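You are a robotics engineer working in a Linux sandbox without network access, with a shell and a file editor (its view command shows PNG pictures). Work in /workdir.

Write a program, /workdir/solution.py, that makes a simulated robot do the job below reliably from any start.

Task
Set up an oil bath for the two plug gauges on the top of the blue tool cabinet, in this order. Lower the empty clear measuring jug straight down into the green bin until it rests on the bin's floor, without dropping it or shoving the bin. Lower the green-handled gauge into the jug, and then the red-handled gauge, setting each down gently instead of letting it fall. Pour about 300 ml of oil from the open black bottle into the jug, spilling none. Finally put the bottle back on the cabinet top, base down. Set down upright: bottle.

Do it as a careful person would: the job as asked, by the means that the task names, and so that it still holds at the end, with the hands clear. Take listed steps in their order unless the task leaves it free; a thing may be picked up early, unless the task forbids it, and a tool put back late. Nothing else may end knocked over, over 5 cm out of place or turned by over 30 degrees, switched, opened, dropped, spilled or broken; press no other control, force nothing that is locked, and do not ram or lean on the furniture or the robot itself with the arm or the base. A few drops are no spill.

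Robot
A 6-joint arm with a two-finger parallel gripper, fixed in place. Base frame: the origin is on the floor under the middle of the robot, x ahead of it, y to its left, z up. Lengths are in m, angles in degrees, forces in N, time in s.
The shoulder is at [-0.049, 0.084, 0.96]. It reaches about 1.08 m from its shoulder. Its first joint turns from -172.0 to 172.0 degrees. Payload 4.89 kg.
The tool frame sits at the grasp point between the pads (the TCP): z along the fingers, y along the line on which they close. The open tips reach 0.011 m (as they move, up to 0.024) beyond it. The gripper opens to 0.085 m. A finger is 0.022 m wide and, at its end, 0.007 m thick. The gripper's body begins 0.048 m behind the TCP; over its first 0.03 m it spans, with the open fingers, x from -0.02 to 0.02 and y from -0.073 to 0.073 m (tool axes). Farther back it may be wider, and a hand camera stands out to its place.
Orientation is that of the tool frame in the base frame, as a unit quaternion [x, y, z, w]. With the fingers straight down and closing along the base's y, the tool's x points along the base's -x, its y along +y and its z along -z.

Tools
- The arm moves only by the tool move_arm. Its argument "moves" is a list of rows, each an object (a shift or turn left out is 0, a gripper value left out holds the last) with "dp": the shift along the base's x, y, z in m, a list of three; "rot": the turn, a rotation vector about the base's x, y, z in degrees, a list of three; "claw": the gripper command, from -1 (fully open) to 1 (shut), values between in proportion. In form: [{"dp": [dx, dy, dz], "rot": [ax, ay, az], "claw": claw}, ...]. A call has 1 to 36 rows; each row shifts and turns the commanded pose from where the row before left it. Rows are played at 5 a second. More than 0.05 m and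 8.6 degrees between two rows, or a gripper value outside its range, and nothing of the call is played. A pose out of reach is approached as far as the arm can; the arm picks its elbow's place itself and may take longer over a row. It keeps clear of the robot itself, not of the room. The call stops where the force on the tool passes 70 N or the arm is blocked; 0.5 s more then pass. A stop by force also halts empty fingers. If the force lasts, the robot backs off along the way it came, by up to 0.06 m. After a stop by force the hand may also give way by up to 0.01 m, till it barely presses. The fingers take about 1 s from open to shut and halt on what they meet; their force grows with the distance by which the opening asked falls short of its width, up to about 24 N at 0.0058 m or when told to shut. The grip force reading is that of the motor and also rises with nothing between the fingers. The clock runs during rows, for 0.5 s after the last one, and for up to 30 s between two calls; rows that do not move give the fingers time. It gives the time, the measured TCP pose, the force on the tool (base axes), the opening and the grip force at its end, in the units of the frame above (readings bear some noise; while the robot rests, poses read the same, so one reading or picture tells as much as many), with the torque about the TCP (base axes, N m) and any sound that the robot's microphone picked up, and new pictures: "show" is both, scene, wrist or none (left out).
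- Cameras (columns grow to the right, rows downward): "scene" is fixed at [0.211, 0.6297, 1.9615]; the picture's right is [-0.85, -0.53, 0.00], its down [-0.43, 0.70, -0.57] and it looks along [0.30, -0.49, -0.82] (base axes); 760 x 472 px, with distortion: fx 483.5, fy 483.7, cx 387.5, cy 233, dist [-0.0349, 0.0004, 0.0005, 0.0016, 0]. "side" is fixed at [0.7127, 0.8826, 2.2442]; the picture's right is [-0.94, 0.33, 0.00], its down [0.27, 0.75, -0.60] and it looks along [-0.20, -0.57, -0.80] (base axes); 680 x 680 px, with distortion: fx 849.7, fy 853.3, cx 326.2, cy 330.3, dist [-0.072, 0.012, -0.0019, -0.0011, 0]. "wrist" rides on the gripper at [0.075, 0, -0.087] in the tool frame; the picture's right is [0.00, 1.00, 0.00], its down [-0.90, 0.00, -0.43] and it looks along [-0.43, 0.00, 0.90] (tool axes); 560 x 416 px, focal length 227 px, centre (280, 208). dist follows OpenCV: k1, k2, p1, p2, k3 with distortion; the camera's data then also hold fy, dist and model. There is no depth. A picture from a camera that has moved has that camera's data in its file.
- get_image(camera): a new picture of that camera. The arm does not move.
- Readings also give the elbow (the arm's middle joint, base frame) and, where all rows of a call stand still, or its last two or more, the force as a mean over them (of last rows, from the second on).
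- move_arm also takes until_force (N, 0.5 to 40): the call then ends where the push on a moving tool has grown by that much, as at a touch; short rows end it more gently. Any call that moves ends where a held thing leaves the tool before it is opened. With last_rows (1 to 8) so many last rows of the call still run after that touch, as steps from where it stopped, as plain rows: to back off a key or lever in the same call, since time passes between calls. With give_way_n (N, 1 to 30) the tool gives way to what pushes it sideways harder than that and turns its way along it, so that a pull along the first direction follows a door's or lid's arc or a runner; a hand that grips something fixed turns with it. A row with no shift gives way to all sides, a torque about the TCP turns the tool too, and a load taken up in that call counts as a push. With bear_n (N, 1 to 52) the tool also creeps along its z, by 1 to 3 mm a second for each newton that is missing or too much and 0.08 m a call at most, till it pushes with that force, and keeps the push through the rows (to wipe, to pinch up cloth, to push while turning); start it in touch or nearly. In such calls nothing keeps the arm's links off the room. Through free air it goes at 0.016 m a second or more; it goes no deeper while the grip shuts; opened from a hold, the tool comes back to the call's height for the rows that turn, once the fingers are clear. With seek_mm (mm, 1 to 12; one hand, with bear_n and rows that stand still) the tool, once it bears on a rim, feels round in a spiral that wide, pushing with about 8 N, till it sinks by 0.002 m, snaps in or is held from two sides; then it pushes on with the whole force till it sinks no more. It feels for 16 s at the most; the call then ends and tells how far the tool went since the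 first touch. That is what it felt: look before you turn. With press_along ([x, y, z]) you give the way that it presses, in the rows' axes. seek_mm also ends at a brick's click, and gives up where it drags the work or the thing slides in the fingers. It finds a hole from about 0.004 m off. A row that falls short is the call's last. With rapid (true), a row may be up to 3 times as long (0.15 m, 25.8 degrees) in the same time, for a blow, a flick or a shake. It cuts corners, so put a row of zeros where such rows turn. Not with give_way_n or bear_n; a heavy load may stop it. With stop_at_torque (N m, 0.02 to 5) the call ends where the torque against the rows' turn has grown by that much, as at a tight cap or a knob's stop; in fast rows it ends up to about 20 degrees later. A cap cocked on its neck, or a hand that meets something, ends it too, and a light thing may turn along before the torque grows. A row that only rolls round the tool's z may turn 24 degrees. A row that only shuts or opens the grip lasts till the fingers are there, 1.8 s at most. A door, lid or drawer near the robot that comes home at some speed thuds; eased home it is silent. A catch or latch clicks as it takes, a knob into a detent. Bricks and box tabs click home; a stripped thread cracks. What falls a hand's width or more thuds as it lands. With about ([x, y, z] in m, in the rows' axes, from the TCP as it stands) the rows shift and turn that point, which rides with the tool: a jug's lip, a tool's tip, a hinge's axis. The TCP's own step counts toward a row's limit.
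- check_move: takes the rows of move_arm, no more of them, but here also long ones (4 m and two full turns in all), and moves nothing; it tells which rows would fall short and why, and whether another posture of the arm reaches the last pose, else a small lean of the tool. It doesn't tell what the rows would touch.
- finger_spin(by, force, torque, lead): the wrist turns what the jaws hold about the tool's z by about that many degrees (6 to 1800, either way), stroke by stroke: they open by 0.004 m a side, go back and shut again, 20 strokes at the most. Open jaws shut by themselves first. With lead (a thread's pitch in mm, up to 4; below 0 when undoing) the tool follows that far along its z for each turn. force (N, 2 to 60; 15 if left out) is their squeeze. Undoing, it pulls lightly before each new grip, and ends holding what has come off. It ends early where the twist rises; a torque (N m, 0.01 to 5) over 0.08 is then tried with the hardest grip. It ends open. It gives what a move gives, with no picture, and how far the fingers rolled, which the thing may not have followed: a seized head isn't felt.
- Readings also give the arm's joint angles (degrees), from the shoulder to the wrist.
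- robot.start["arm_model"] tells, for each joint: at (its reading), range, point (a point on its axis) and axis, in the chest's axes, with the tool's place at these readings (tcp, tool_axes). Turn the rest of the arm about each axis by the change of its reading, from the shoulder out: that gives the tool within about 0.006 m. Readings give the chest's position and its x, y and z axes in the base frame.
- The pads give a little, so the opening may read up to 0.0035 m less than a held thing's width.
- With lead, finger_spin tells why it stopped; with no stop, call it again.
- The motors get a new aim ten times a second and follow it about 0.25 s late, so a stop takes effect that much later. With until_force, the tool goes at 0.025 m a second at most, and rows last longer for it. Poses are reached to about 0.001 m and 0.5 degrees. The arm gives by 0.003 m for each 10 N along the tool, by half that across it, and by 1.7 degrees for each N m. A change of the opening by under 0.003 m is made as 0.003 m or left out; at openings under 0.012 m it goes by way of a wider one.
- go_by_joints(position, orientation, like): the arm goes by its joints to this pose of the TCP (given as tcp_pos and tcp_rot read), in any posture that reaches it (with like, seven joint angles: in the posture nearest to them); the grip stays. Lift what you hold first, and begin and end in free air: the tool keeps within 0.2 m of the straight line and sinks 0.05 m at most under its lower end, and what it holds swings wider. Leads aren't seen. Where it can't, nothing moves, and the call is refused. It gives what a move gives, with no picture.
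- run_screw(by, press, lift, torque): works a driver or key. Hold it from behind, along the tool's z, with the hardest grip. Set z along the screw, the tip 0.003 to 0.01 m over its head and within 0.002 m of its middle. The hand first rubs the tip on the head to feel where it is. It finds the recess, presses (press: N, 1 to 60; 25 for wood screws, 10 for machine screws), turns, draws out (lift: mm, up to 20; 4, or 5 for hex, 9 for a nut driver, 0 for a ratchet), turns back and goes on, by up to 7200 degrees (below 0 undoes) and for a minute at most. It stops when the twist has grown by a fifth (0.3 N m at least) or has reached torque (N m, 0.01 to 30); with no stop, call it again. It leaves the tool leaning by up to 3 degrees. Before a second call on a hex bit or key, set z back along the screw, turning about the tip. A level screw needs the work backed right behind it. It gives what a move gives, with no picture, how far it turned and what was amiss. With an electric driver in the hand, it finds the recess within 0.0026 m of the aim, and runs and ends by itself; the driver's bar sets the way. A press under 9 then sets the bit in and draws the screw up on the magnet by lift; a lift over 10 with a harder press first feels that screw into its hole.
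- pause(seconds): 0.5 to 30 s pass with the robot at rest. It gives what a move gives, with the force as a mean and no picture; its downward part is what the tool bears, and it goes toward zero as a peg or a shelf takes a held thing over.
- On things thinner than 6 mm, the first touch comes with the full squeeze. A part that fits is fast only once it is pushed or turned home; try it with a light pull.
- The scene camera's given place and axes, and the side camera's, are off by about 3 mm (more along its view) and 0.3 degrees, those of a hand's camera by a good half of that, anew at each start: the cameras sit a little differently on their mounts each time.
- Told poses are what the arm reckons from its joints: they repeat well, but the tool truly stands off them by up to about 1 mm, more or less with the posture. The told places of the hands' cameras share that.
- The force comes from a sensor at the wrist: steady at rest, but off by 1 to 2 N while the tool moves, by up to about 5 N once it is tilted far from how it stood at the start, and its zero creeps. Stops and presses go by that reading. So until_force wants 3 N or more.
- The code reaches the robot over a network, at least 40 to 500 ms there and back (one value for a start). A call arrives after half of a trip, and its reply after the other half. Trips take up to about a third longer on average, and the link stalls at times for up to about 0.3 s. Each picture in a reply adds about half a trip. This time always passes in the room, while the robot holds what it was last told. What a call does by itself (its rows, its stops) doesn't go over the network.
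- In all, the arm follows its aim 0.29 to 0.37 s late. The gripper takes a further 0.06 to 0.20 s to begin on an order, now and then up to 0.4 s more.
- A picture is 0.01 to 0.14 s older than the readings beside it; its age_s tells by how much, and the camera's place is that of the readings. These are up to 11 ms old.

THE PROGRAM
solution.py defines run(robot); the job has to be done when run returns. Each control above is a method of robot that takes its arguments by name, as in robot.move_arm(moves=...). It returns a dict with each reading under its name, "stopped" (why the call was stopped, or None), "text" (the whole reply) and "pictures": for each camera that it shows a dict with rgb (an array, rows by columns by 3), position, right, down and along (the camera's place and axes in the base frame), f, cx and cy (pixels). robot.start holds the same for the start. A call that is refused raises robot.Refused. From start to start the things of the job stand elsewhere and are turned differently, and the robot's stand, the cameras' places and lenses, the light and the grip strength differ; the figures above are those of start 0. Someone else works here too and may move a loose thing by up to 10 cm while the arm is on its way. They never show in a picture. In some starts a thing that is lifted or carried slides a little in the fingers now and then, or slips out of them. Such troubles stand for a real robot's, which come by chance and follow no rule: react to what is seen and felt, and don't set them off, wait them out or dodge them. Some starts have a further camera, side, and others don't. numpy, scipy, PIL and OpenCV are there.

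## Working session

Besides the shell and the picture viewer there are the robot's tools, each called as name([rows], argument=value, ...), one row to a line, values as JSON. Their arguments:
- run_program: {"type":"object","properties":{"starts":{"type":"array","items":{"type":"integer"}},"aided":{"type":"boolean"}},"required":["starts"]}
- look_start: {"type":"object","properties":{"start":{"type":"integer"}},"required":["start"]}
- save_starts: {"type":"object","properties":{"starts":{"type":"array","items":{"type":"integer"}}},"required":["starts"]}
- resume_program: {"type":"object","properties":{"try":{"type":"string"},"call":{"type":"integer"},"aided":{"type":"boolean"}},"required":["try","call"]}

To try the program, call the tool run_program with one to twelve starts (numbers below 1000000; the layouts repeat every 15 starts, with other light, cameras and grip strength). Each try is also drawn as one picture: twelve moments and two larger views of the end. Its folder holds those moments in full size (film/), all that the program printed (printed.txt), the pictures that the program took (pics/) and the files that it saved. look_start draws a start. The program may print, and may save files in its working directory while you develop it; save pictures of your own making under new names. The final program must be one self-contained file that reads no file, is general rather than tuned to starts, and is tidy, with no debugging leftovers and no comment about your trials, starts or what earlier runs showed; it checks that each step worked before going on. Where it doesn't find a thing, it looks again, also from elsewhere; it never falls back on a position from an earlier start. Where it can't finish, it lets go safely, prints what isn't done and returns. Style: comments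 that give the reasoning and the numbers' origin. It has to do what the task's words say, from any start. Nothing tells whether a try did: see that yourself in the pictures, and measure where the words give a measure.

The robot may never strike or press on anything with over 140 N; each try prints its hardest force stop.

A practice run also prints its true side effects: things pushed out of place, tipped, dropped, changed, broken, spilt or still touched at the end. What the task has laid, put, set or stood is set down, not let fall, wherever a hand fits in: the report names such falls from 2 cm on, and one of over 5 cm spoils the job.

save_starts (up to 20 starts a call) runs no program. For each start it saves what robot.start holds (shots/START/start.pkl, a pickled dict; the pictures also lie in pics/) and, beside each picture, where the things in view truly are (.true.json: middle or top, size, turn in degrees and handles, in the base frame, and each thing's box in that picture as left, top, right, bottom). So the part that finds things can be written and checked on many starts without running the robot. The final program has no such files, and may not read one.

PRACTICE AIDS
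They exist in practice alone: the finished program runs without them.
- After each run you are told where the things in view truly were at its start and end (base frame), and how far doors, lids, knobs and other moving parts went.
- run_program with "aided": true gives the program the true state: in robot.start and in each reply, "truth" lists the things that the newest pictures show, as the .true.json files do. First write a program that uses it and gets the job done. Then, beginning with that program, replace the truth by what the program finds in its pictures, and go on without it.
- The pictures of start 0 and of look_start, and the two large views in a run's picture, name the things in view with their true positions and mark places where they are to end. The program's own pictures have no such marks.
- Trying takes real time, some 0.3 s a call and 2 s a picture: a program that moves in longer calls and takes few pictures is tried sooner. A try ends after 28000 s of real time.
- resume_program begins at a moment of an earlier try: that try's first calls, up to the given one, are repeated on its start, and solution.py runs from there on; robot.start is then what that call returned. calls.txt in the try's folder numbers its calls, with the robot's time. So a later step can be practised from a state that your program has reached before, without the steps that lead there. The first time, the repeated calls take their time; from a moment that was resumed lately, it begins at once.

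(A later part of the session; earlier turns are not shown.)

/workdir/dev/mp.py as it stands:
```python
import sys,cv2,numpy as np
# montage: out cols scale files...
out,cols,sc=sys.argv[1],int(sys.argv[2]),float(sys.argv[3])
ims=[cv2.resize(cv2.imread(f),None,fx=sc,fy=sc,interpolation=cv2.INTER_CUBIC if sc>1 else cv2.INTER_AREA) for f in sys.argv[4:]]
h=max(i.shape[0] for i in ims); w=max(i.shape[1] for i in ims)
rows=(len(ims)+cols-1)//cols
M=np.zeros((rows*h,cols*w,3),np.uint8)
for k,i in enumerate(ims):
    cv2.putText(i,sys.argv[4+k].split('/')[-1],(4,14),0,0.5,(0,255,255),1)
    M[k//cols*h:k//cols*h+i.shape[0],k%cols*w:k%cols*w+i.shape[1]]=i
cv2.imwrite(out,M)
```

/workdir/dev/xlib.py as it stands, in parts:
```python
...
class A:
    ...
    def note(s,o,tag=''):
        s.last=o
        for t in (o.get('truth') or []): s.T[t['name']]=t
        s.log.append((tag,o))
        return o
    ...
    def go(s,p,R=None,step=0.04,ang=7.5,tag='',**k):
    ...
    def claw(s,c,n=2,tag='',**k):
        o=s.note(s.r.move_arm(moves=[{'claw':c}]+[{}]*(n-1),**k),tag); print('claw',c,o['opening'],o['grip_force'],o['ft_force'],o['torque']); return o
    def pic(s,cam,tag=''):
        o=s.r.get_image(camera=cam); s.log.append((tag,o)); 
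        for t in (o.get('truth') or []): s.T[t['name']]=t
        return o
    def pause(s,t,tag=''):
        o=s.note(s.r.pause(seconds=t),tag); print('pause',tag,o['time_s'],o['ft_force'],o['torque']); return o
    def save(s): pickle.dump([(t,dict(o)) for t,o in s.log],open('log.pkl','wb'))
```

run_program(starts=[4], aided=true)

```text
start 4: the program ran to its end; ended at 80 s after 45 calls; force stops 0; side effects: none; picture: runs/003_start4/film.png
truly, at the start (base frame, m): measuring jug middle [0.474, 0.375, 1.032], turned 110.0 degrees; parts bin middle [0.65, -0.129, 1.022], turned 84.0 degrees; green plug gauge middle [0.804, 0.239, 1.008], turned 3.0 degrees; red plug gauge middle [0.789, 0.37, 1.008], turned -128.0 degrees; motor oil bottle middle [0.471, 0.182, 1.071], turned 13.0 degrees; tool cabinet top top [0.618, 0.12, 0.96], turned -90.0 degrees; box of panel pins middle [0.462, -0.441, 1.398], turned -85.0 degrees
truly, at the end (base frame, m): measuring jug middle [0.474, 0.375, 1.032], turned 110.0 degrees; parts bin middle [0.65, -0.129, 1.022], turned 84.0 degrees; green plug gauge middle [0.804, 0.239, 1.008], turned 3.0 degrees; red plug gauge middle [0.789, 0.37, 1.008], turned -128.0 degrees; motor oil bottle middle [0.471, 0.182, 1.071], turned 13.0 degrees; tool cabinet top top [0.618, 0.12, 0.96], turned -90.0 degrees; rubber stamp middle [0.658, 0.3, 0.999], turned -90.0 degrees; ink pad middle [0.658, 0.16, 0.968], turned -90.0 degrees; lid middle [0.758, 0.1, 0.971], turned -90.0 degrees; top tool cabinet drawer middle [0.516, 0.12, 0.863], slid to 0.0 (shut 0.0, open 0.375)
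truly, parts that move: top tool cabinet drawer slides from 0 (shut) to 375 (open) mm: 0 at the start, 0 to 0 on the way, 0 at the end; second tool cabinet drawer slides from 0 (shut) to 375 (open) mm: 0 at the start, 0 to 0 on the way, 0 at the end
h
CHK h-90 a20 every row is in reach
CHK h180 a20 every row is in reach
CHK h0low a20 every row is in reach
CHK h100 a30 every row is in reach
CHK h-90 a30 every row is in reach
CHK h180 a30 every row is in reach
CHK h0low a30 every row is in reach
CHK h100 a45 every row is in reach
CHK h-90 a45 every row is in reach
CHK h180 a45 every row is in reach
CHK h0low a45 every row is in reach
turn t 7.1 err mm [-0.1 -0.4  0.1] deg [-0.1  0.4  0.2] q [-14.1, -6.3, 0.0, 72.2, 65.6, 90.2, -117.3] F [-0.8, 0.3, -0.2]
side t 9.7 err mm [ 1.   0.2 -0.1] deg [-0.1 -0.1 -0.5] q [-34.2, 4.9, 0.0, 82.7, 36.2, 53.5, -154.7] F [-0.3, 2.2, 0.2]
side t 10.8 err mm [-1.2 -0.1  0.1] deg [0.1 0.  0.4] q [-32.4, 3.6, 0.0, 88.7, 41.0, 52.8, -154.1] F [-0.4, 2.1, 0.1]
claw -0.5 0.0643 0.1 [-0.6, 2.3, 0.0] [-0.17, -0.08, -0.04]
claw 0 0.0423 0.1 [-0.4, 2.2, 0.1] [-0.17, -0.06, -0.01]
claw 0.5 0.0212 0.0 [-0.3, 2.0, 0.3] [-0.2, -0.06, 0.0]
claw 1 0.0 22.8 [-0.4, 2.1, -0.1] [-0.15, -0.07, 0.0]
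claw -1 0.0853 0.1 [-0.7, 2.1, 0.1] [-0.19, -0.09, -0.05]
turn t 23.8 err mm [1.1 0.1 0. ] deg [ 0.2 -0.1  0.2] q [-19.1, -5.9, 0.0, 63.6, 57.8, 89.8, -122.3] F [-0.1, 0.0, -0.5]
turn t 27.4 err mm [-0.6  0.7  0.2] deg [ 0.1  0.1 -0.1] q [-19.0, -5.9, 0.0, 63.6, 57.6, 90.0, -18.9] F [0.1, -0.1, -0.3]
turn t 29.8 err mm [-0.2  0.3 -0.6] deg [-0.1  0.1  0. ] q [21.0, 8.2, 0.0, 49.2, 57.3, 90.0, 21.0] F [-0.5, -0.2, -0.1]
turn t 32.6 err mm [-0.2 -0.3  0.9] deg [ 0.1  0.1 -0. ] q [26.0, 8.8, 0.0, 56.6, 65.5, 89.9, 96.0] F [-0.6, 0.0, 0.6]
jug t 36.0 err mm [0.7 0.6 0.5] deg [ 0.3  0.  -0.2] q [19.1, 31.9, 0.0, 29.3, 31.2, 90.1, -0.8] F [-1.6, 0.2, -0.1]
pause  40.0 [-1.7, 0.2, -0.3] [-0.06, -0.22, 0.06]
[-1.84, 0.29, -0.28]
pause  43.6 [-1.8, 0.3, -0.5] [-0.06, -0.24, 0.05]
[-1.81, 0.28, -0.31]
pause  47.2 [-2.0, 0.2, -0.3] [-0.06, -0.26, 0.06]
[-1.79, 0.27, -0.32]
pause  50.9 [-1.9, 0.2, -0.1] [-0.05, -0.27, 0.06]
[-1.79, 0.27, -0.32]
pause  54.5 [-1.8, 0.4, -0.1] [-0.08, -0.25, 0.08]
[-1.77, 0.29, -0.33]
pause  58.1 [-1.9, 0.2, -0.4] [-0.06, -0.25, 0.06]
[-1.76, 0.29, -0.32]
pause  61.8 [-1.8, 0.1, -0.5] [-0.04, -0.24, 0.05]
[-1.78, 0.31, -0.34]
pause  65.4 [-2.0, 0.2, -0.4] [-0.06, -0.27, 0.06]
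[-1.81, 0.3, -0.34]
pause  69.0 [-1.8, 0.3, -0.5] [-0.07, -0.22, 0.07]
[-1.81, 0.3, -0.34]
pause  72.6 [-1.9, 0.2, -0.5] [-0.07, -0.24, 0.06]
[-1.82, 0.32, -0.32]
pause  76.3 [-1.6, 0.3, -0.2] [-0.06, -0.22, 0.06]
[-1.83, 0.34, -0.3]
pause  79.9 [-1.6, 0.4, -0.2] [-0.09, -0.23, 0.07]
[-1.84, 0.33, -0.27]
```

```bash
cd /workdir; head -5 runs/003_start4/printed.txt; ls runs/003_start4/pics/*.png | xargs -n1 basename | tr '\n' ' '; python3 dev/mp.py dev/m.png 2 1.4 $(ls runs/003_start4/pics/*wrist.png | tail -5 | sed -n '1p;2p;3p;5p')
```

```text
over t 1.2 err mm [ 0.3  0.4 -0.1] deg [-0.2  0.  -0.1] q [-21.6, -12.5, 0.0, 68.9, 56.4, 90.2, -21.6] F [-0.4, 0.0, -0.5]
CHK out uld fall short: row 4 (row 4: the arm would meet the robot's body; short by 0.094 m and 14.0 degrees; no clear posture reaches the last pose from here; it does with the tool turned by [0.0, -15.0, 0.0] degrees about the base axes)
CHK h100 a10 every row is in reach
CHK h-90 a10 every row is in reach
CHK h180 a10 every row is in reach
000_scene.png 000_side.png 000_wrist.png 001_scene.png 001_wrist.png 021_scene.png 021_wrist.png 022_scene.png 022_wrist.png 023_side.png 025_wrist.png 028_wrist.png 036_scene.png 036_wrist.png 037_side.png 
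```

View /workdir/dev/m.png

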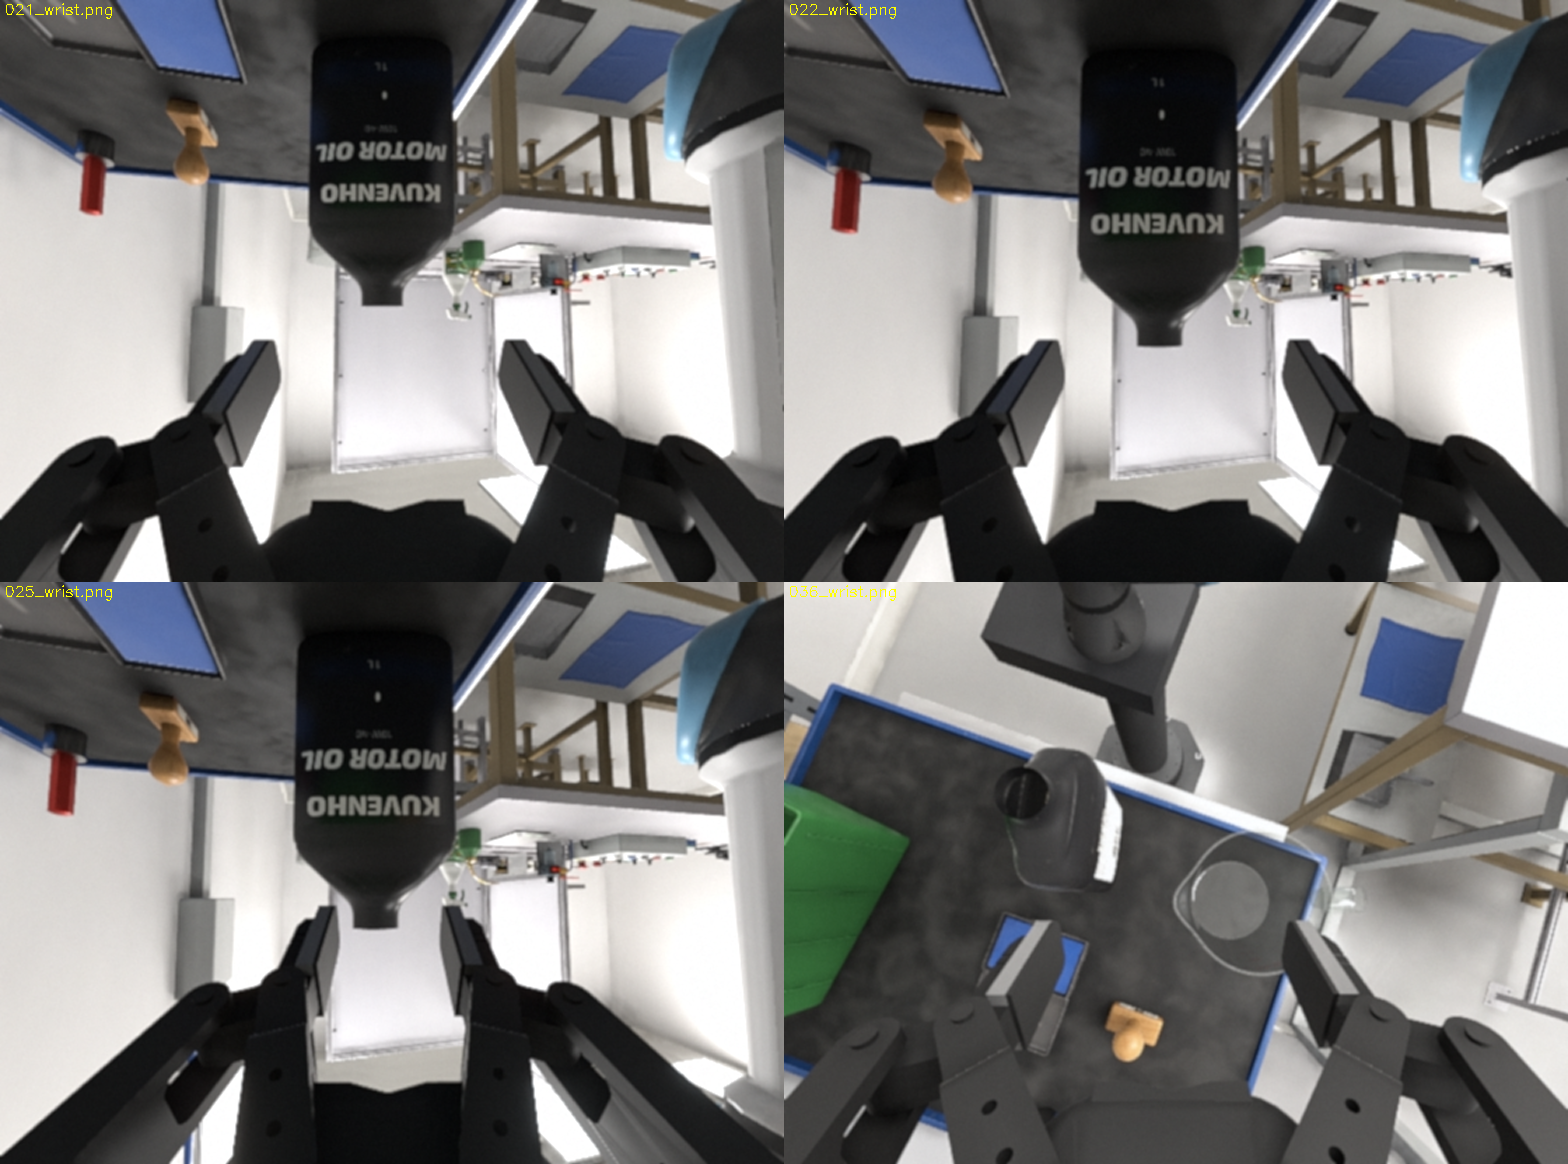

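```bash
cd /workdir; cat > dev/cam.py <<'E'
import json,cv2,numpy as np
def load(path):
    c=json.load(open(path.replace('.png','.json'))); c['rgb']=cv2.imread(path)[...,::-1].copy()
    return c
def proj(c,P):
    d=np.asarray(P,float)-np.array(c['position'])
    z=d@np.array(c['along']); x=d@np.array(c['right'])/z; y=d@np.array(c['down'])/z
    k1,k2,p1,p2,k3=c.get('dist',[0]*5); r=x*x+y*y; g=1+k1*r+k2*r*r+k3*r**3
    return np.stack([c['cx']+c['f']*(x*g+2*p1*x*y+p2*(r+2*x*x)),c['cy']+c.get('fy',c['f'])*(y*g+p1*(r+2*y*y)+2*p2*x*y)],-1)
def ray(c,uv):
    K=np.array([[c['f'],0,c['cx']],[0,c.get('fy',c['f']),c['cy']],[0,0,1]])
    n=cv2.undistortPoints(np.array(uv,float).reshape(-1,1,2),K,np.array(c.get('dist',[0]*5),float)).reshape(-1,2)
    return n[:,:1]*c['right']+n[:,1:]*c['down']+np.array(c['along'])
def rect(c,o,ex,ey,xr,yr,res=0.0004,grid=0.01,gain=1.0,gam=1.0):
    X,Y=np.meshgrid(np.arange(xr[0],xr[1],res),np.arange(yr[1],yr[0],-res))
    uv=proj(c,np.array(o)+X[...,None]*np.array(ex)+Y[...,None]*np.array(ey)).astype(np.float32)
    im=cv2.remap(c['rgb'],uv[...,0],uv[...,1],cv2.INTER_CUBIC)
    im=np.clip(255*(im/255.*gain)**gam,0,255).astype(np.uint8)
    if grid:
        for x in np.arange(np.ceil(xr[0]/grid)*grid,xr[1],grid):
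            for y in np.arange(np.ceil(yr[0]/grid)*grid,yr[1],grid):
                big=abs(x/grid%5)<1e-3 or abs(x/grid%5-5)<1e-3; big2=abs(y/grid%5)<1e-3 or abs(y/grid%5-5)<1e-3
                cv2.circle(im,(int(round((x-xr[0])/res)),int(round((yr[1]-y)/res))),2 if big and big2 else 1,(255,0,0) if (abs(x)<1e-6 or abs(y)<1e-6) else (255,255,0),-1)
    return im
def hcat(ims,name):
    h=max(i.shape[0] for i in ims)
    cv2.imwrite(name,np.hstack([np.pad(i,((0,h-i.shape[0]),(0,4),(0,0))) for i in ims])[...,::-1])
def u(d): return np.array([np.cos(np.radians(d)),np.sin(np.radians(d)),0])
Z=np.array([0,0,1.])
E
python3 -c "
import sys; sys.path.insert(0,'dev')
from cam import *
a=rect(load('runs/003_start4/pics/022_wrist.png'),[0.471,0.182,0.96],u(13),Z,(-.08,.08),(-.01,.24),gam=.7)
b=rect(load('runs/002_start0/pics/003_wrist.png'),[0.484,0.295,1.105],u(-90),u(0),(-.09,.12),(-.08,.08),gam=.8)
c=rect(load('runs/002_start0/pics/005_wrist.png'),[0.498,0.104,1.183],u(157),u(247),(-.07,.07),(-.05,.05),gam=.7)
hcat([a,b,c],'dev/m.png')
"
```

```text
(no output)
```

View /workdir/dev/m.png

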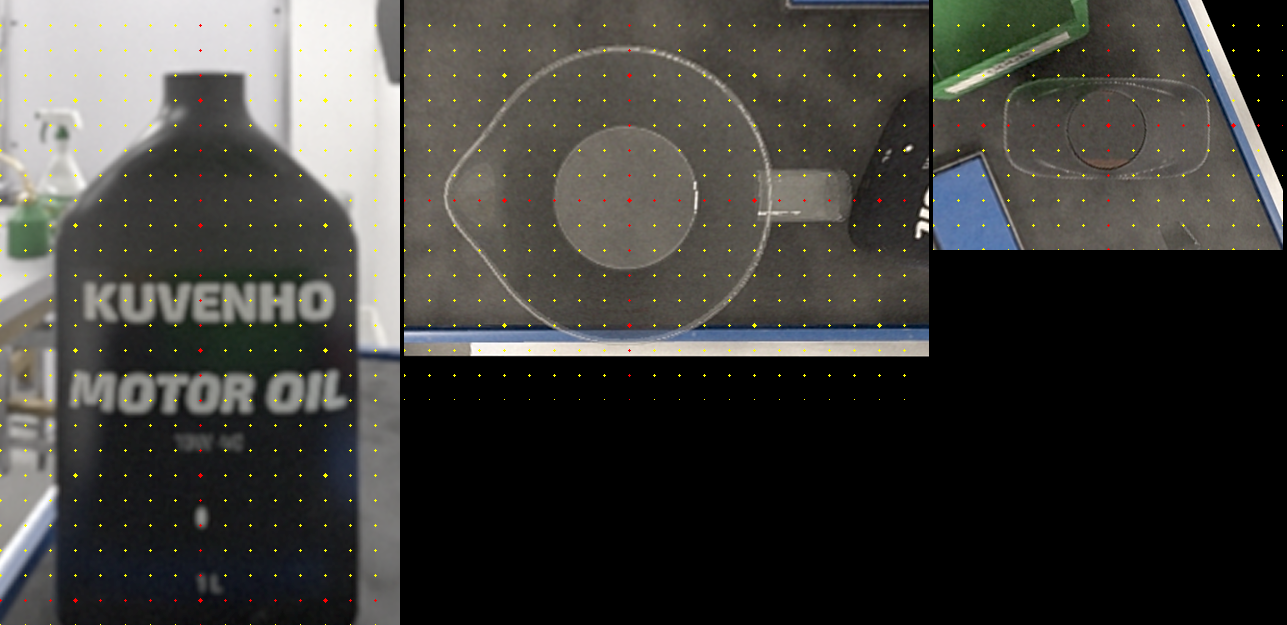

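```bash
cd /workdir; python3 -c "
import sys; sys.path.insert(0,'dev')
from cam import *
for n in ('021','022','025','028'):
    c=load(f'runs/003_start4/pics/{n}_wrist.png'); print(n,c['position'],c['along'],c['age_s'])
a=rect(load('runs/003_start4/pics/025_wrist.png'),[0.471,0.182,0.96],u(13),Z,(-.08,.08),(-.01,.24),gam=.7)
b=rect(load('shots/3/pics/000_side.png'),np.array([0.486,0.288,0.96])-.015*u(-117),u(-117+90),Z,(-.1,.1),(-.03,.2),gam=.8)
c=rect(load('shots/2/pics/000_scene.png'),np.array([0.531,0.264,0.96])-.015*u(99),u(99),Z,(-.1,.12),(-.03,.2),gam=.7)
d=rect(load('runs/003_start4/pics/025_wrist.png'),[0.789, 0.37,0.96],u(-60),Z,(-.04,.04),(-.01,.12),gam=.7)
hcat([a,b,c,d],'dev/m.png')
"
```

```text
021 [0.5204, -0.0702, 1.1794] [-0.2151, 0.9734, -0.0783] 0.089
022 [0.515, -0.0498, 1.1488] [-0.2316, 0.9699, -0.0755] 0.106
025 [0.5148, -0.0499, 1.1486] [-0.2303, 0.9704, -0.0739] 0.113
028 [0.5148, -0.0499, 1.1486] [-0.2303, 0.9703, -0.0739] 0.106
```

View /workdir/dev/m.png

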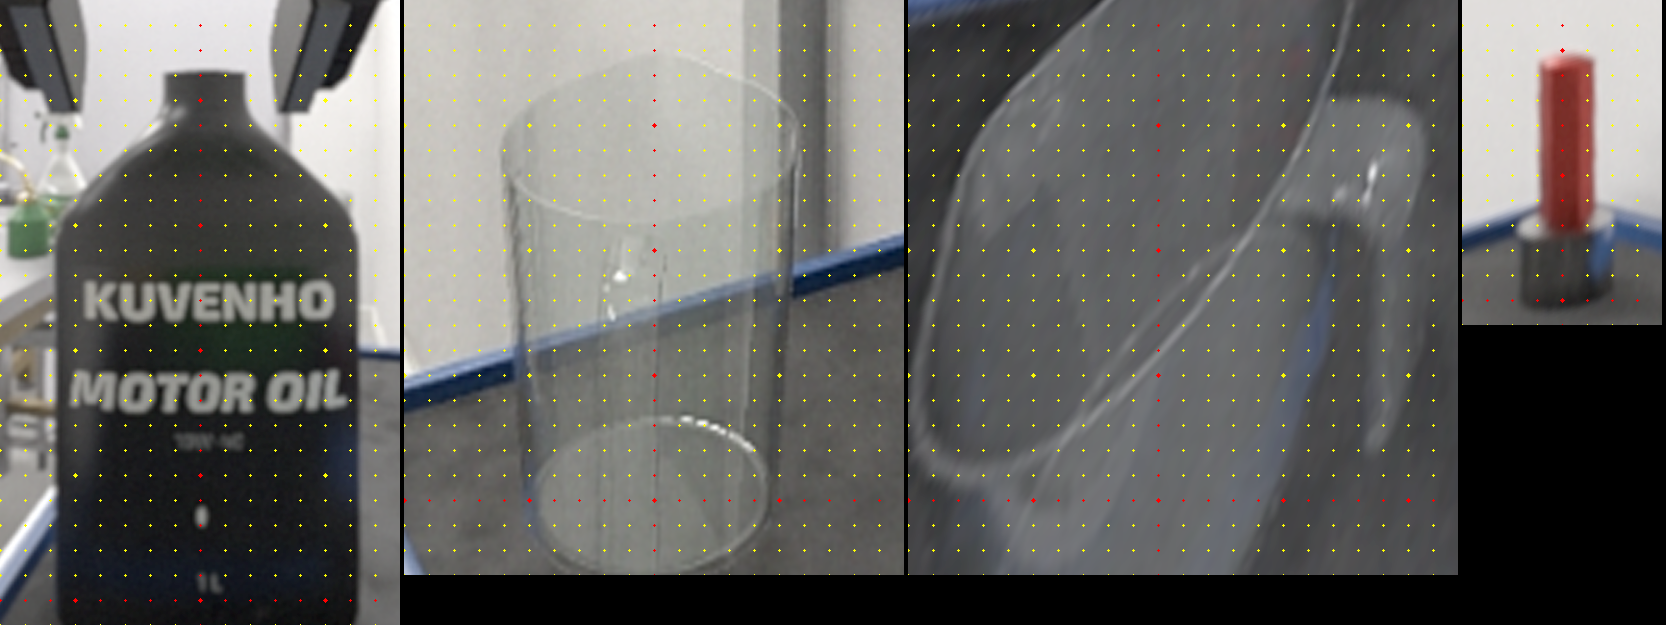

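```bash
cd /workdir; python3 -c "
import sys; sys.path.insert(0,'dev')
from cam import *
c=load('runs/002_start0/pics/006_wrist.png'); print(c['position'])
a=rect(c,[0.555,-0.091,1.085],u(-178),u(-88),(-.09,.09),(-.14,.14),res=.0005,gam=.7)
b=rect(c,[0.555,-0.091,.964],u(-178),u(-88),(-.09,.09),(-.14,.14),res=.0005,gam=.7)
c=load('shots/3/pics/000_side.png')
d=rect(c,np.array([0.593,-0.15,0.96])+.073*u(-90),u(0),Z,(-.14,.04),(-.03,.16),res=.0005,gam=.7)
c=load('shots/4/pics/000_side.png')
e=rect(c,np.array([0.65,-0.129,0.96])+.073*u(84),u(174),Z,(-.14,.14),(-.03,.16),res=.0005,gam=.7)
hcat([a,b,d,e],'dev/m.png')
"
```

```text
[0.5211, -0.0895, 1.338]
```

View /workdir/dev/m.png

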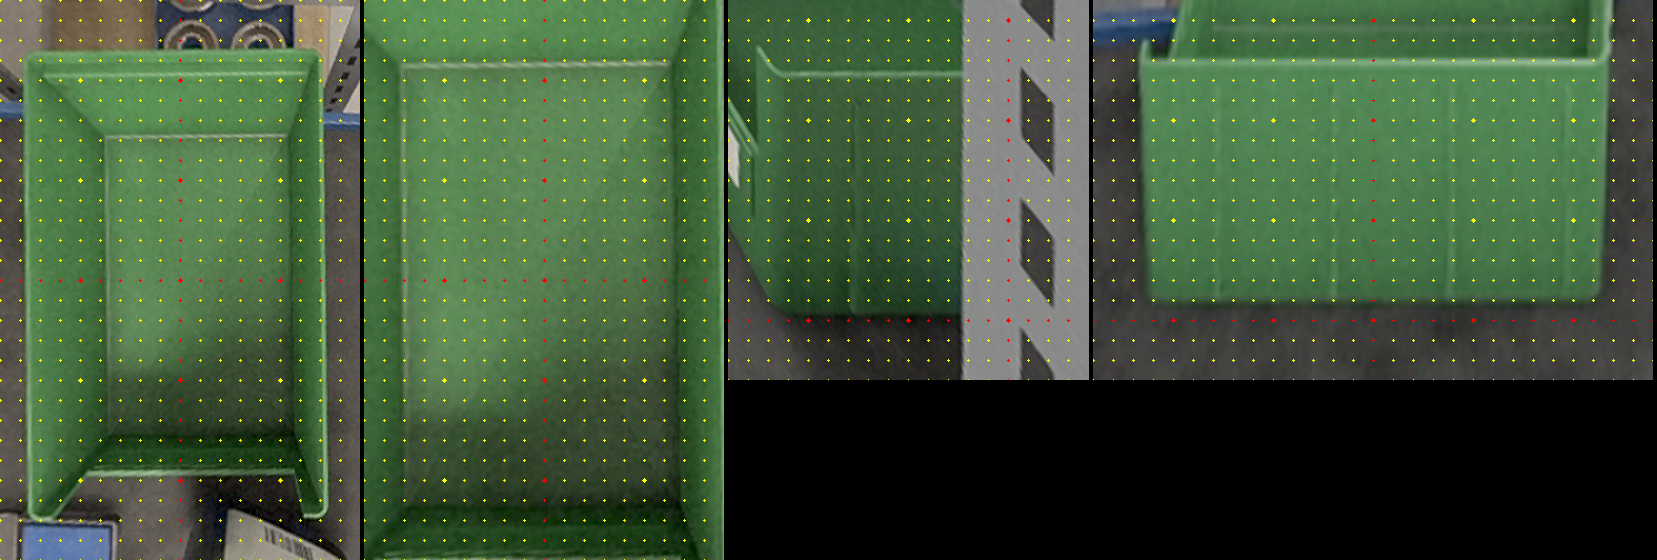

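```bash
cd /workdir; python3 -c "
import sys; sys.path.insert(0,'dev')
from cam import *
c=load('runs/002_start0/pics/001_wrist.png')
a=rect(c,[0.618,0.12,0.0],u(90),u(0),(.2,1.0),(-.4,.5),res=.002,grid=.05)
c=load('runs/002_start0/pics/002_wrist.png')
b=rect(c,[0.618,0.12,0.965],u(90),u(0),(-.5,.4),(-.3,.35),res=.0012,grid=.01*2)
c=load('shots/1/pics/000_side.png')
d=rect(c,[0.618,0.12,0.965],u(90),u(0),(-.55,-.15),(-.3,.35),res=.0012,grid=.01*2)
c=load('shots/1/pics/000_side.png')
e=rect(c,[0.618,0.12,1.372],u(90),u(0),(-.55,-.15),(-.3,.35),res=.0012,grid=.01*2)
hcat([a,b,d,e],'dev/m.png')
"
```

```text
(no output)
```

View /workdir/dev/m.png

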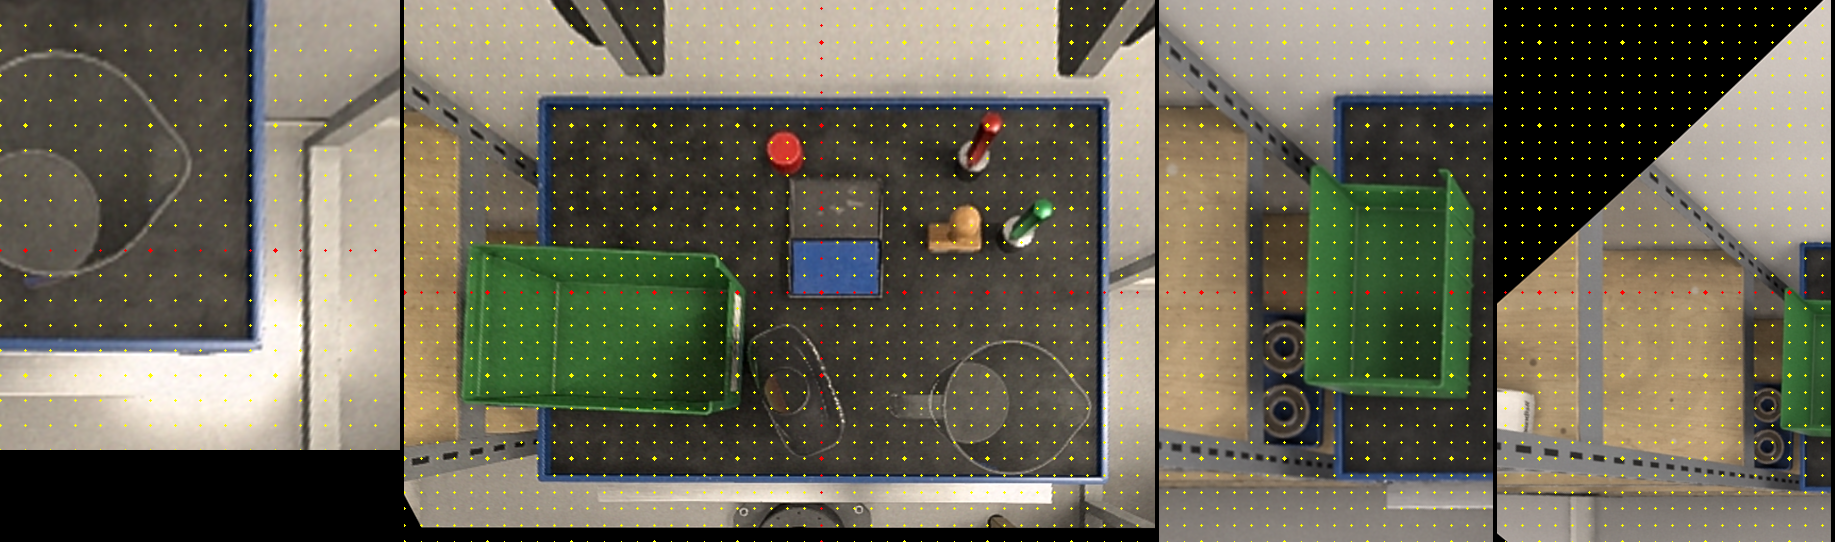

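```bash
cd /workdir; python3 -c "
import sys,pickle; sys.path.insert(0,'dev')
from cam import *
ims=[]
for s,cam in ((3,'side'),(3,'scene'),(4,'side'),(13,'scene')):
    d=pickle.load(open(f'shots/{s}/start.pkl','rb'))
    c=load(f'shots/{s}/pics/000_{cam}.png')
    ims.append(rect(c,d['tcp_pos'],-u(0),Z,(-.1,.13),(-.03,.33),res=.0005,gam=.6))
hcat(ims,'dev/m.png')
"
```

```text
(no output)
```

View /workdir/dev/m.png

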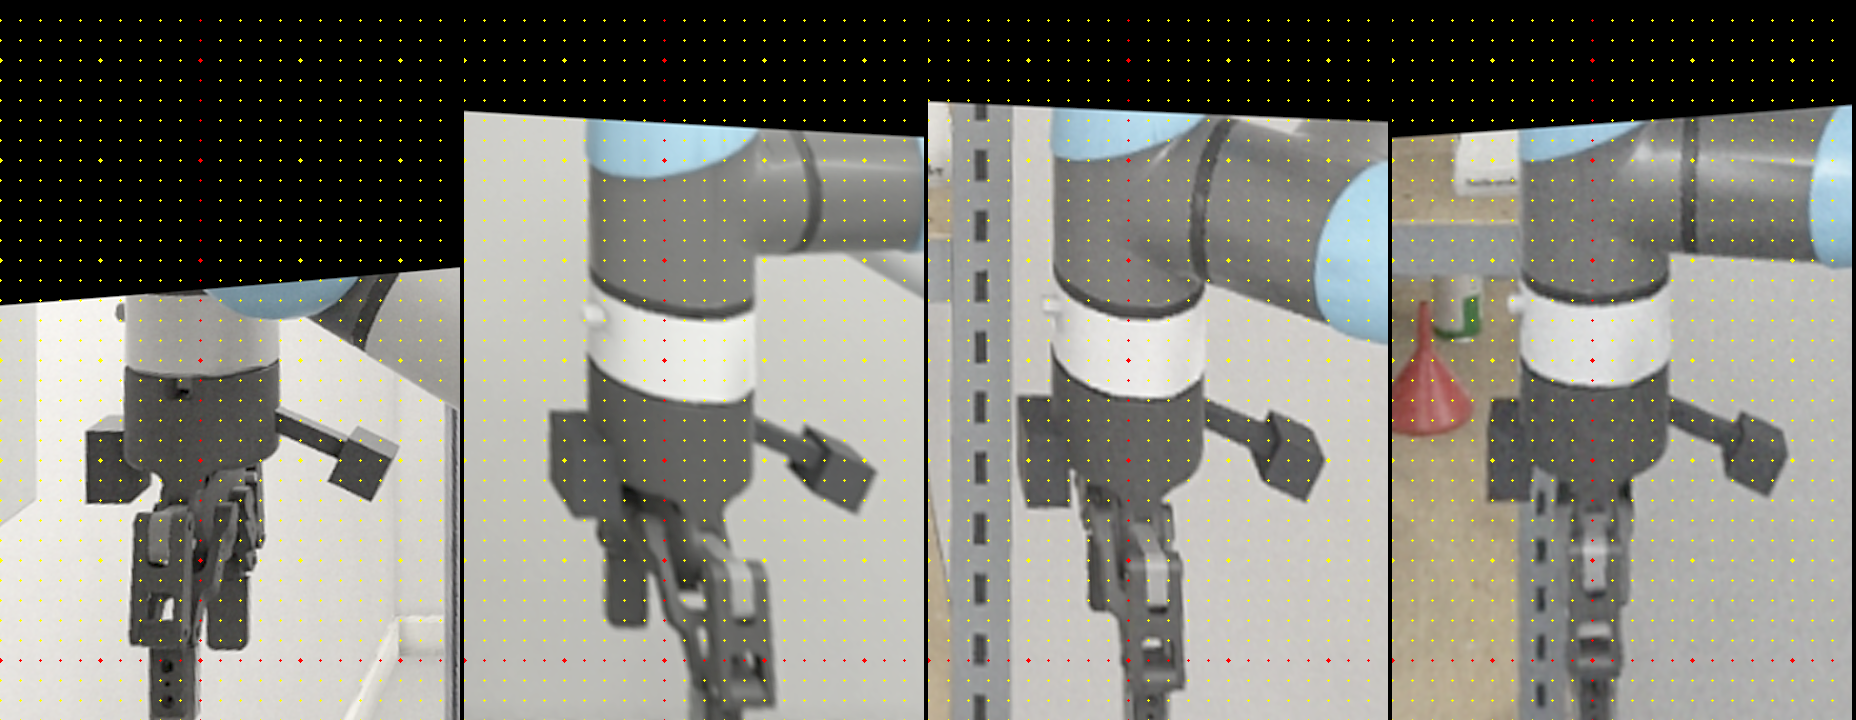

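```bash
cd /workdir; cat >> dev/xlib.py <<'E'
def tool(head,alpha):
    h=np.radians(head); al=np.radians(alpha)
    f=np.array([np.cos(h),np.sin(h),0]); u=np.array([0,0,1.])
    z=f*np.cos(al)-u*np.sin(al); x=f*np.sin(al)+u*np.cos(al)
    return np.c_[x,np.cross(z,x),z]
def U(d): return np.array([np.cos(np.radians(d)),np.sin(np.radians(d)),0])
Z=np.array([0,0,1.])
def cl(w): return float(np.clip(1-2*w/0.085,-1,1))
def tr(a,name,cam='scene'):
    o=a.pic(cam); t=[t for t in o['truth'] if t['name']==name]; print('   TRUTH',[{k:v for k,v in x.items() if k not in('box','name','handles')} for x in t])
def wt(a,t=1.5,tag=''):
    o=a.note(a.r.pause(seconds=t),tag); print('   W',tag,o['time_s'],o['mean force'],o['torque'],o['tcp_pos'],o['opening']); return np.array(o['mean force'])
E
cat > dev/x3.py <<'E'
def run(robot):
    a=A(robot); T=a.T
    j=T['measuring jug']; jy=j['yaw']; ax=np.array(j['centre'])-0.015*U(jy); ax[2]=0.96
    b=T['parts bin']; bc=np.array(b['centre']); bc[2]=0.96
    G={c:np.array(T[c+' plug gauge']['centre']) for c in('green','red')}
    g=ax+0.088*U(jy)+0.122*Z
    R=tool(jy,90)
    a.go(g+0.15*Z,R,tag='pre'); a.claw(cl(0.045),3,show='wrist')
    a.go(g,R,step=.02,tag='at'); wt(a)
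    a.claw(1,3,show='wrist'); tr(a,'measuring jug')
    a.go(g+0.16*Z,R,step=.02,tag='lift'); wt(a); tr(a,'measuring jug'); a.pic('wrist')
    a.go(g+0.23*Z,R,step=.02,tag='lift')
    ny=182; R=tool(ny,90); t=bc+(0.088-0.015)*U(ny)+0.122*Z
    a.go(t+0.23*Z,R,step=.03,tag='over'); 
    a.go(t+0.14*Z,R,step=.03,tag='over'); wt(a); tr(a,'measuring jug'); a.pic('wrist')
    a.go(t+0.025*Z,R,step=.02,tag='low',until_force=4)
    o=a.go(t-0.005*Z,R,step=.002,tag='set',until_force=3); print(o['text']); wt(a)
    a.claw(cl(0.04),3); tr(a,'measuring jug'); 
    a.go(t+0.15*Z,R,step=.02,tag='up',show='wrist'); tr(a,'parts bin')
    ja=np.array(T['measuring jug']['centre'])-0.015*U(T['measuring jug']['yaw']); ja[2]=0.96
    for c,hd in (('green',90),('red',270)):
        p=G[c].copy(); p[2]=0.96+0.097+0.003
        R=tool(180,102)
        a.go([0.62,0.2,1.3],R,tag='via')
        a.go(p+0.08*Z,R,tag='pre'); a.claw(cl(0.04),3,show='wrist')
        a.go(p,R,step=.02,tag='at'); wt(a)
        a.claw(1,3,show='wrist'); tr(a,c+' plug gauge')
        a.go(p+0.1*Z,R,step=.02,tag='lift'); wt(a); tr(a,c+' plug gauge')
        a.go([0.62,0.2,1.3],R,tag='via')
        R=tool(hd,102); t=ja-0.021*U(hd); t[2]=p[2]
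        a.go(t+0.24*Z,R,tag='over')
        a.go(t+0.17*Z,R,tag='over'); a.pic('wrist')
        a.go(t+0.04*Z,R,step=.02,tag='low',until_force=4)
        o=a.go(t-0.002*Z,R,step=.002,tag='set',until_force=3); wt(a); a.pic('wrist'); a.pic('side')
        a.claw(cl(0.027),3); wt(a); tr(a,c+' plug gauge')
        a.go(t+0.2*Z,R,step=.02,tag='up',show='wrist'); tr(a,'measuring jug')
    a.save()
E
cat dev/xlib.py dev/x3.py > solution.py
```

```text
(no output)
```

run_program(starts=[1], aided=true)

```text
start 1: the program ran to its end; ended at 130 s after 71 calls; force stops 0; side effects: none; picture: runs/004_start1/film.png
truly, at the start (base frame, m): measuring jug middle [0.476, 0.366, 1.032], turned 86.0 degrees; parts bin middle [0.603, -0.13, 1.022], turned 92.0 degrees; green plug gauge middle [0.767, 0.285, 1.008], turned 37.0 degrees; red plug gauge middle [0.697, 0.349, 1.008], turned 76.0 degrees; motor oil bottle middle [0.446, 0.16, 1.071], turned -75.0 degrees; tool cabinet top top [0.618, 0.12, 0.96], turned -90.0 degrees
truly, at the end (base frame, m): measuring jug middle [0.601, -0.128, 1.036], turned -176.0 degrees; parts bin middle [0.603, -0.13, 1.022], turned 92.0 degrees; green plug gauge middle [0.617, -0.149, 1.016], turned -59.0 degrees; red plug gauge middle [0.616, -0.106, 1.016], turned 166.0 degrees; motor oil bottle middle [0.446, 0.16, 1.071], turned -75.0 degrees; tool cabinet top top [0.618, 0.12, 0.96], turned -90.0 degrees; lid middle [0.745, 0.1, 0.971], turned -90.0 degrees; box of panel pins middle [0.462, -0.441, 1.398], turned -85.0 degrees; ink pad middle [0.645, 0.16, 0.968], turned -90.0 degrees
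truly, parts that move: top tool cabinet drawer slides from 0 (shut) to 375 (open) mm: 0 at the start, 0 to 0 on the way, 0 at the end; second tool cabinet drawer slides from 0 (shut) to 375 (open) mm: 0 at the start, 0 to 0 on the way, 0 at the end
'size': [0.173, 0.12, 0.145], 'yaw': -177.0, 'tilt': 0, 'foot_top_z': [0.964, 1.109]}]
via t 90.5 err mm [0.  0.6 0. ] deg [-0.4  0.2 -0.2] q [7.5, 9.1, 0.0, 60.4, 81.1, 91.9, 7.5] F [0.1, -0.7, 0.2]
pre t 92.4 err mm [ 0.7  0.  -0.2] deg [0.1 0.1 0.1] q [19.4, 25.0, 0.0, 63.2, 99.6, 93.9, 18.9] F [0.0, -0.4, 0.8]
claw 0.05882352941176472 0.0403 0.0 [-0.5, -0.1, 0.1] [0.07, -0.03, 0.01]
at t 95.5 err mm [ 0.6 -0.4  0.1] deg [0.1 0.1 0.1] q [19.3, 25.8, 0.0, 73.8, 111.0, 93.8, 18.9] F [-0.4, -0.2, 0.1]
   W  97.6 [-0.37, -0.26, 0.07] [0.08, -0.02, 0.02] [0.6975, 0.3486, 1.06] 0.0403
claw 1 0.0199 36.5 [-0.1, -0.5, 0.0] [0.11, 0.0, 0.02]
   TRUTH [{'centre': [0.697, 0.349, 1.009], 'size': [0.034, 0.034, 0.097], 'yaw': 76.0, 'tilt': 0, 'foot_top_z': [0.96, 1.057]}]
lift t 101.5 err mm [0.2 0.3 0.2] deg [0.1 0.1 0.1] q [19.4, 25.2, 0.0, 60.0, 96.5, 93.8, 18.9] F [-0.2, 0.3, -2.1]
   W  103.6 [-0.31, 0.06, -2.12] [0.04, 0.0, -0.01] [0.6971, 0.3494, 1.1604] 0.0199
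   TRUTH [{'centre': [0.697, 0.35, 1.109], 'size': [0.034, 0.034, 0.097], 'yaw': 76.0, 'tilt': 0, 'foot_top_z': [1.06, 1.157]}]
via t 105.8 err mm [-0.5  0.2 -0.1] deg [-0.1 -0.  -0.2] q [7.3, 8.8, 0.0, 60.8, 81.5, 91.7, 7.4] F [0.6, 0.0, -2.6]
over t 109.1 err mm [-0.5  0.3  0.3] deg [ 0. -0.  0.] q [-29.2, 15.5, 0.0, 47.5, 57.2, 79.5, -119.7] F [0.0, 1.1, -2.3]
over t 110.3 err mm [0.6 0.3 0. ] deg [-0.1 -0.1 -0.1] q [-29.1, 11.5, 0.0, 63.7, 69.4, 79.5, -119.6] F [0.0, 0.9, -2.4]
low t 116.4 err mm [ 0.3  0.1 -0.6] deg [ 0.  -0.2 -0.1] q [-29.2, 9.9, 0.0, 84.9, 88.9, 79.5, -119.6] F [-0.4, 0.6, -2.5]
STOPPED stopped in row 18: the force on the tool changed by as much as was asked; the commanded pose now lies on the row's line, as far along as the tool got
set t 120.7 err mm [-0.8  0.5 10.3] deg [ 0.   0.  -0.1] q [-29.2, 10.3, 0.0, 89.0, 93.4, 79.5, -119.6] F [-0.5, 1.0, -2.9]
   W  122.8 [-0.35, 0.84, -2.85] [-0.12, -0.06, -0.03] [0.6163, -0.1067, 1.0685] 0.0199
claw 0.3647058823529412 0.0272 0.0 [-0.1, 0.9, 0.0] [-0.13, -0.04, -0.03]
   W  127.0 [-0.1, 0.91, -0.02] [-0.13, -0.03, -0.02] [0.6164, -0.1068, 1.0685] 0.0272
   TRUTH [{'centre': [0.616, -0.106, 1.016], 'size': [0.034, 0.034, 0.097], 'yaw': 166.0, 'tilt': 0, 'foot_top_z': [0.968, 1.065]}]
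up t 130.0 err mm [ 0.3  0.1 -0.7] deg [-0.1 -0.1 -0.1] q [-29.1, 12.8, 0.0, 57.6, 64.6, 79.6, -119.5] F [0.7, 0.2, -0.7]
   TRUTH [{'centre': [0.601, -0.128, 1.036], 'size': [0.173, 0.12, 0.145], 'yaw': -176.0, 'tilt': 0, 'foot_top_z': [0.964, 1.109]}]
```

```bash
cd /workdir; cat > dev/pr.sh <<'E'
#!/bin/bash
sed -e "s/'size': \[[^]]*\], //g" -e 's/ q \[[^]]*\]//' -e "s/'foot_top_z'/z/; s/'centre'/c/" "$@" | cut -c1-170
E
chmod +x dev/pr.sh; dev/pr.sh runs/004_start1/printed.txt | grep -v -E '^(joint|elbow|chest|tcp_|ft_|torque|opening|grip|time)' | head -48; ls runs/004_start1/pics/*wrist.png | xargs -n1 basename | tr '\n' ' '
```

```text
pre t 3.3 err mm [ 0.  -0.  -0.1] deg [0.2 0.3 0.1] F [-0.3, -0.1, -0.2]
claw -0.0588235294117645 0.0451 0.1 [0.4, -0.2, 0.5] [0.02, 0.05, 0.0]
at t 7.6 err mm [-0.9 -0.5 -0.2] deg [ 0.2  0.1 -0.4] F [-0.1, -0.1, 0.7]
   W  9.8 [-0.15, -0.12, 0.4] [0.02, -0.02, 0.01] [0.4802, 0.4383, 1.0819] 0.0451
claw 1 0.0221 35.6 [-0.4, 0.1, 0.5] [-0.01, -0.05, 0.0]
   TRUTH [{c: [0.476, 0.367, 1.032], 'yaw': 87.0, 'tilt': 0, z: [0.96, 1.105]}]
lift t 14.5 err mm [ 0.4  0.7 -0.6] deg [ 0.2 -0.3  0.1] F [-0.2, 0.7, -1.5]
   W  16.6 [0.54, 0.84, -1.87] [0.02, 0.06, -0.01] [0.4814, 0.4395, 1.2419] 0.0221
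   TRUTH [{c: [0.478, 0.368, 1.193], 'yaw': 87.0, 'tilt': 0, z: [1.12, 1.265]}]
lift t 18.5 err mm [-0.6  0.5 -0.1] deg [-0.2  0.   0.1] F [-0.2, -0.5, -1.7]
over t 23.2 err mm [ 0.3 -0.9  0.7] deg [-0.3  0.2 -0.1] F [-0.2, 0.6, -1.4]
over t 24.7 err mm [ 1.3  0.2 -0.8] deg [ 0.2 -0.1 -0.2] F [0.2, -0.3, -1.0]
   W  26.9 [0.17, -0.29, -0.91] [0.03, 0.14, 0.01] [0.5312, -0.1323, 1.2216] 0.0221
   TRUTH [{c: [0.604, -0.128, 1.172], 'yaw': -177.0, 'tilt': 0, z: [1.099, 1.246]}]
low t 32.5 err mm [-0.6  0.1  0.1] deg [ 0.2  0.  -0.2] F [-0.2, 0.3, -1.9]
STOPPED stopped in row 13: the force on the tool changed by as much as was asked; the commanded pose now lies on the row's line, as far along as the tool got
set t 35.8 err mm [-0.6 -0.3  9.1] deg [-0.2 -0.   0.3] F [-0.3, -0.3, -1.7]
stopped in row 13: the force on the tool changed by as much as was asked; the commanded pose now lies on the row's line, as far along as the tool got
   W  37.9 [-0.39, -0.18, -1.11] [0.04, 0.06, 0.01] [0.5293, -0.1328, 1.0858] 0.0221
claw 0.05882352941176472 0.0403 0.0 [-0.6, -0.4, -0.1] [0.05, -0.09, 0.01]
   TRUTH [{c: [0.602, -0.129, 1.036], 'yaw': -177.0, 'tilt': 0, z: [0.964, 1.109]}]
up t 42.2 err mm [ 0.7  0.4 -0.1] deg [ 0.1  0.  -0.1] F [0.0, 0.1, 0.2]
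   TRUTH [{c: [0.603, -0.13, 1.022], 'yaw': 92.0, 'tilt': 0, z: [0.96, 1.085]}]
via t 45.9 err mm [-0.5 -1.   0.4] deg [ 0.2  0.2 -0.1] F [0.5, -0.5, 0.3]
pre t 47.9 err mm [0.1 0.  0.8] deg [-0.3  0.1 -0.3] F [-1.0, 0.1, -0.6]
claw 0.05882352941176472 0.0403 0.1 [-0.1, -0.3, 1.0] [0.09, 0.05, 0.02]
at t 51.8 err mm [ 0.5 -0.1  0.2] deg [-0.1 -0.1  0.2] F [0.1, -0.2, 0.3]
   W  53.9 [0.12, 0.01, 0.33] [0.03, 0.07, 0.01] [0.7676, 0.2849, 1.0599] 0.0403
claw 1 0.0179 36.0 [-0.1, -0.3, 0.5] [0.06, 0.06, 0.02]
   TRUTH [{c: [0.767, 0.285, 1.009], 'yaw': 31.0, 'tilt': 0, z: [0.96, 1.057]}]
lift t 58.0 err mm [ 0.2 -0.3  0.1] deg [ 0.3  0.1 -0.2] F [-0.5, -0.7, -2.0]
   W  60.1 [-0.37, -0.47, -2.25] [0.11, -0.02, 0.01] [0.7672, 0.2846, 1.1601] 0.0179
   TRUTH [{c: [0.767, 0.285, 1.109], 'yaw': 30.0, 'tilt': 1, z: [1.06, 1.157]}]
via t 62.5 err mm [-0.5  0.6  0. ] deg [-0.  -0.   0.1] F [0.1, -0.2, -2.7]
over t 65.8 err mm [ 0.2 -0.2  0. ] deg [0.2 0.  0.1] F [0.8, -1.7, -2.3]
over t 66.9 err mm [ 0.5  0.  -0.4] deg [-0.1 -0.1  0.2] F [-0.1, -0.4, -1.5]
low t 73.0 err mm [-0.5  0.1  0.2] deg [-0.  -0.2  0.1] F [-0.2, -0.2, -1.5]
STOPPED stopped in row 19: the force on the tool changed by as much as was asked; the commanded pose now lies on the row's line, as far along as the tool got
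set t 77.5 err mm [-0.4 -0.6 10.1] deg [-0.1 -0.1  0. ] F [-0.3, -0.8, -1.3]
   W  79.6 [-0.2, -0.77, -1.45] [0.16, -0.03, 0.03] [0.6167, -0.1498, 1.0682] 0.0179
claw 0.3647058823529412 0.0277 0.1 [0.9, -0.5, 1.0] [0.15, 0.03, 0.02]
   W  83.8 [0.74, -0.52, 1.1] [0.14, 0.04, 0.01] [0.6168, -0.1498, 1.0684] 0.0277
   TRUTH [{c: [0.617, -0.149, 1.016], 'yaw': -60.0, 'tilt': 0, z: [0.968, 1.065]}]
up t 86.8 err mm [-1.3  1.1 -0.1] deg [-0.2  0.   0. ] F [-0.2, -0.9, -0.3]
   TRUTH [{c: [0.602, -0.129, 1.036], 'yaw': -177.0, 'tilt': 0, z: [0.964, 1.109]}]
via t 90.5 err mm [0.  0.6 0. ] deg [-0.4  0.2 -0.2] F [0.1, -0.7, 0.2]
pre t 92.4 err mm [ 0.7  0.  -0.2] deg [0.1 0.1 0.1] F [0.0, -0.4, 0.8]
claw 0.05882352941176472 0.0403 0.0 [-0.5, -0.1, 0.1] [0.07, -0.03, 0.01]
000_wrist.png 002_wrist.png 006_wrist.png 012_wrist.png 019_wrist.png 027_wrist.png 032_wrist.png 036_wrist.png 045_wrist.png 051_wrist.png 056_wrist.png 061_wrist.png 065_wrist.png 074_wrist.png 080_wrist.png 085_wrist.png 
```

```bash
cd /workdir; P=runs/004_start1/pics; python3 dev/mp.py dev/m.png 3 1.1 $P/002_wrist.png $P/012_wrist.png $P/019_wrist.png $P/027_wrist.png $P/032_wrist.png $P/036_wrist.png $P/074_wrist.png $P/080_wrist.png $P/085_wrist.png
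```

```text
(no output)
```

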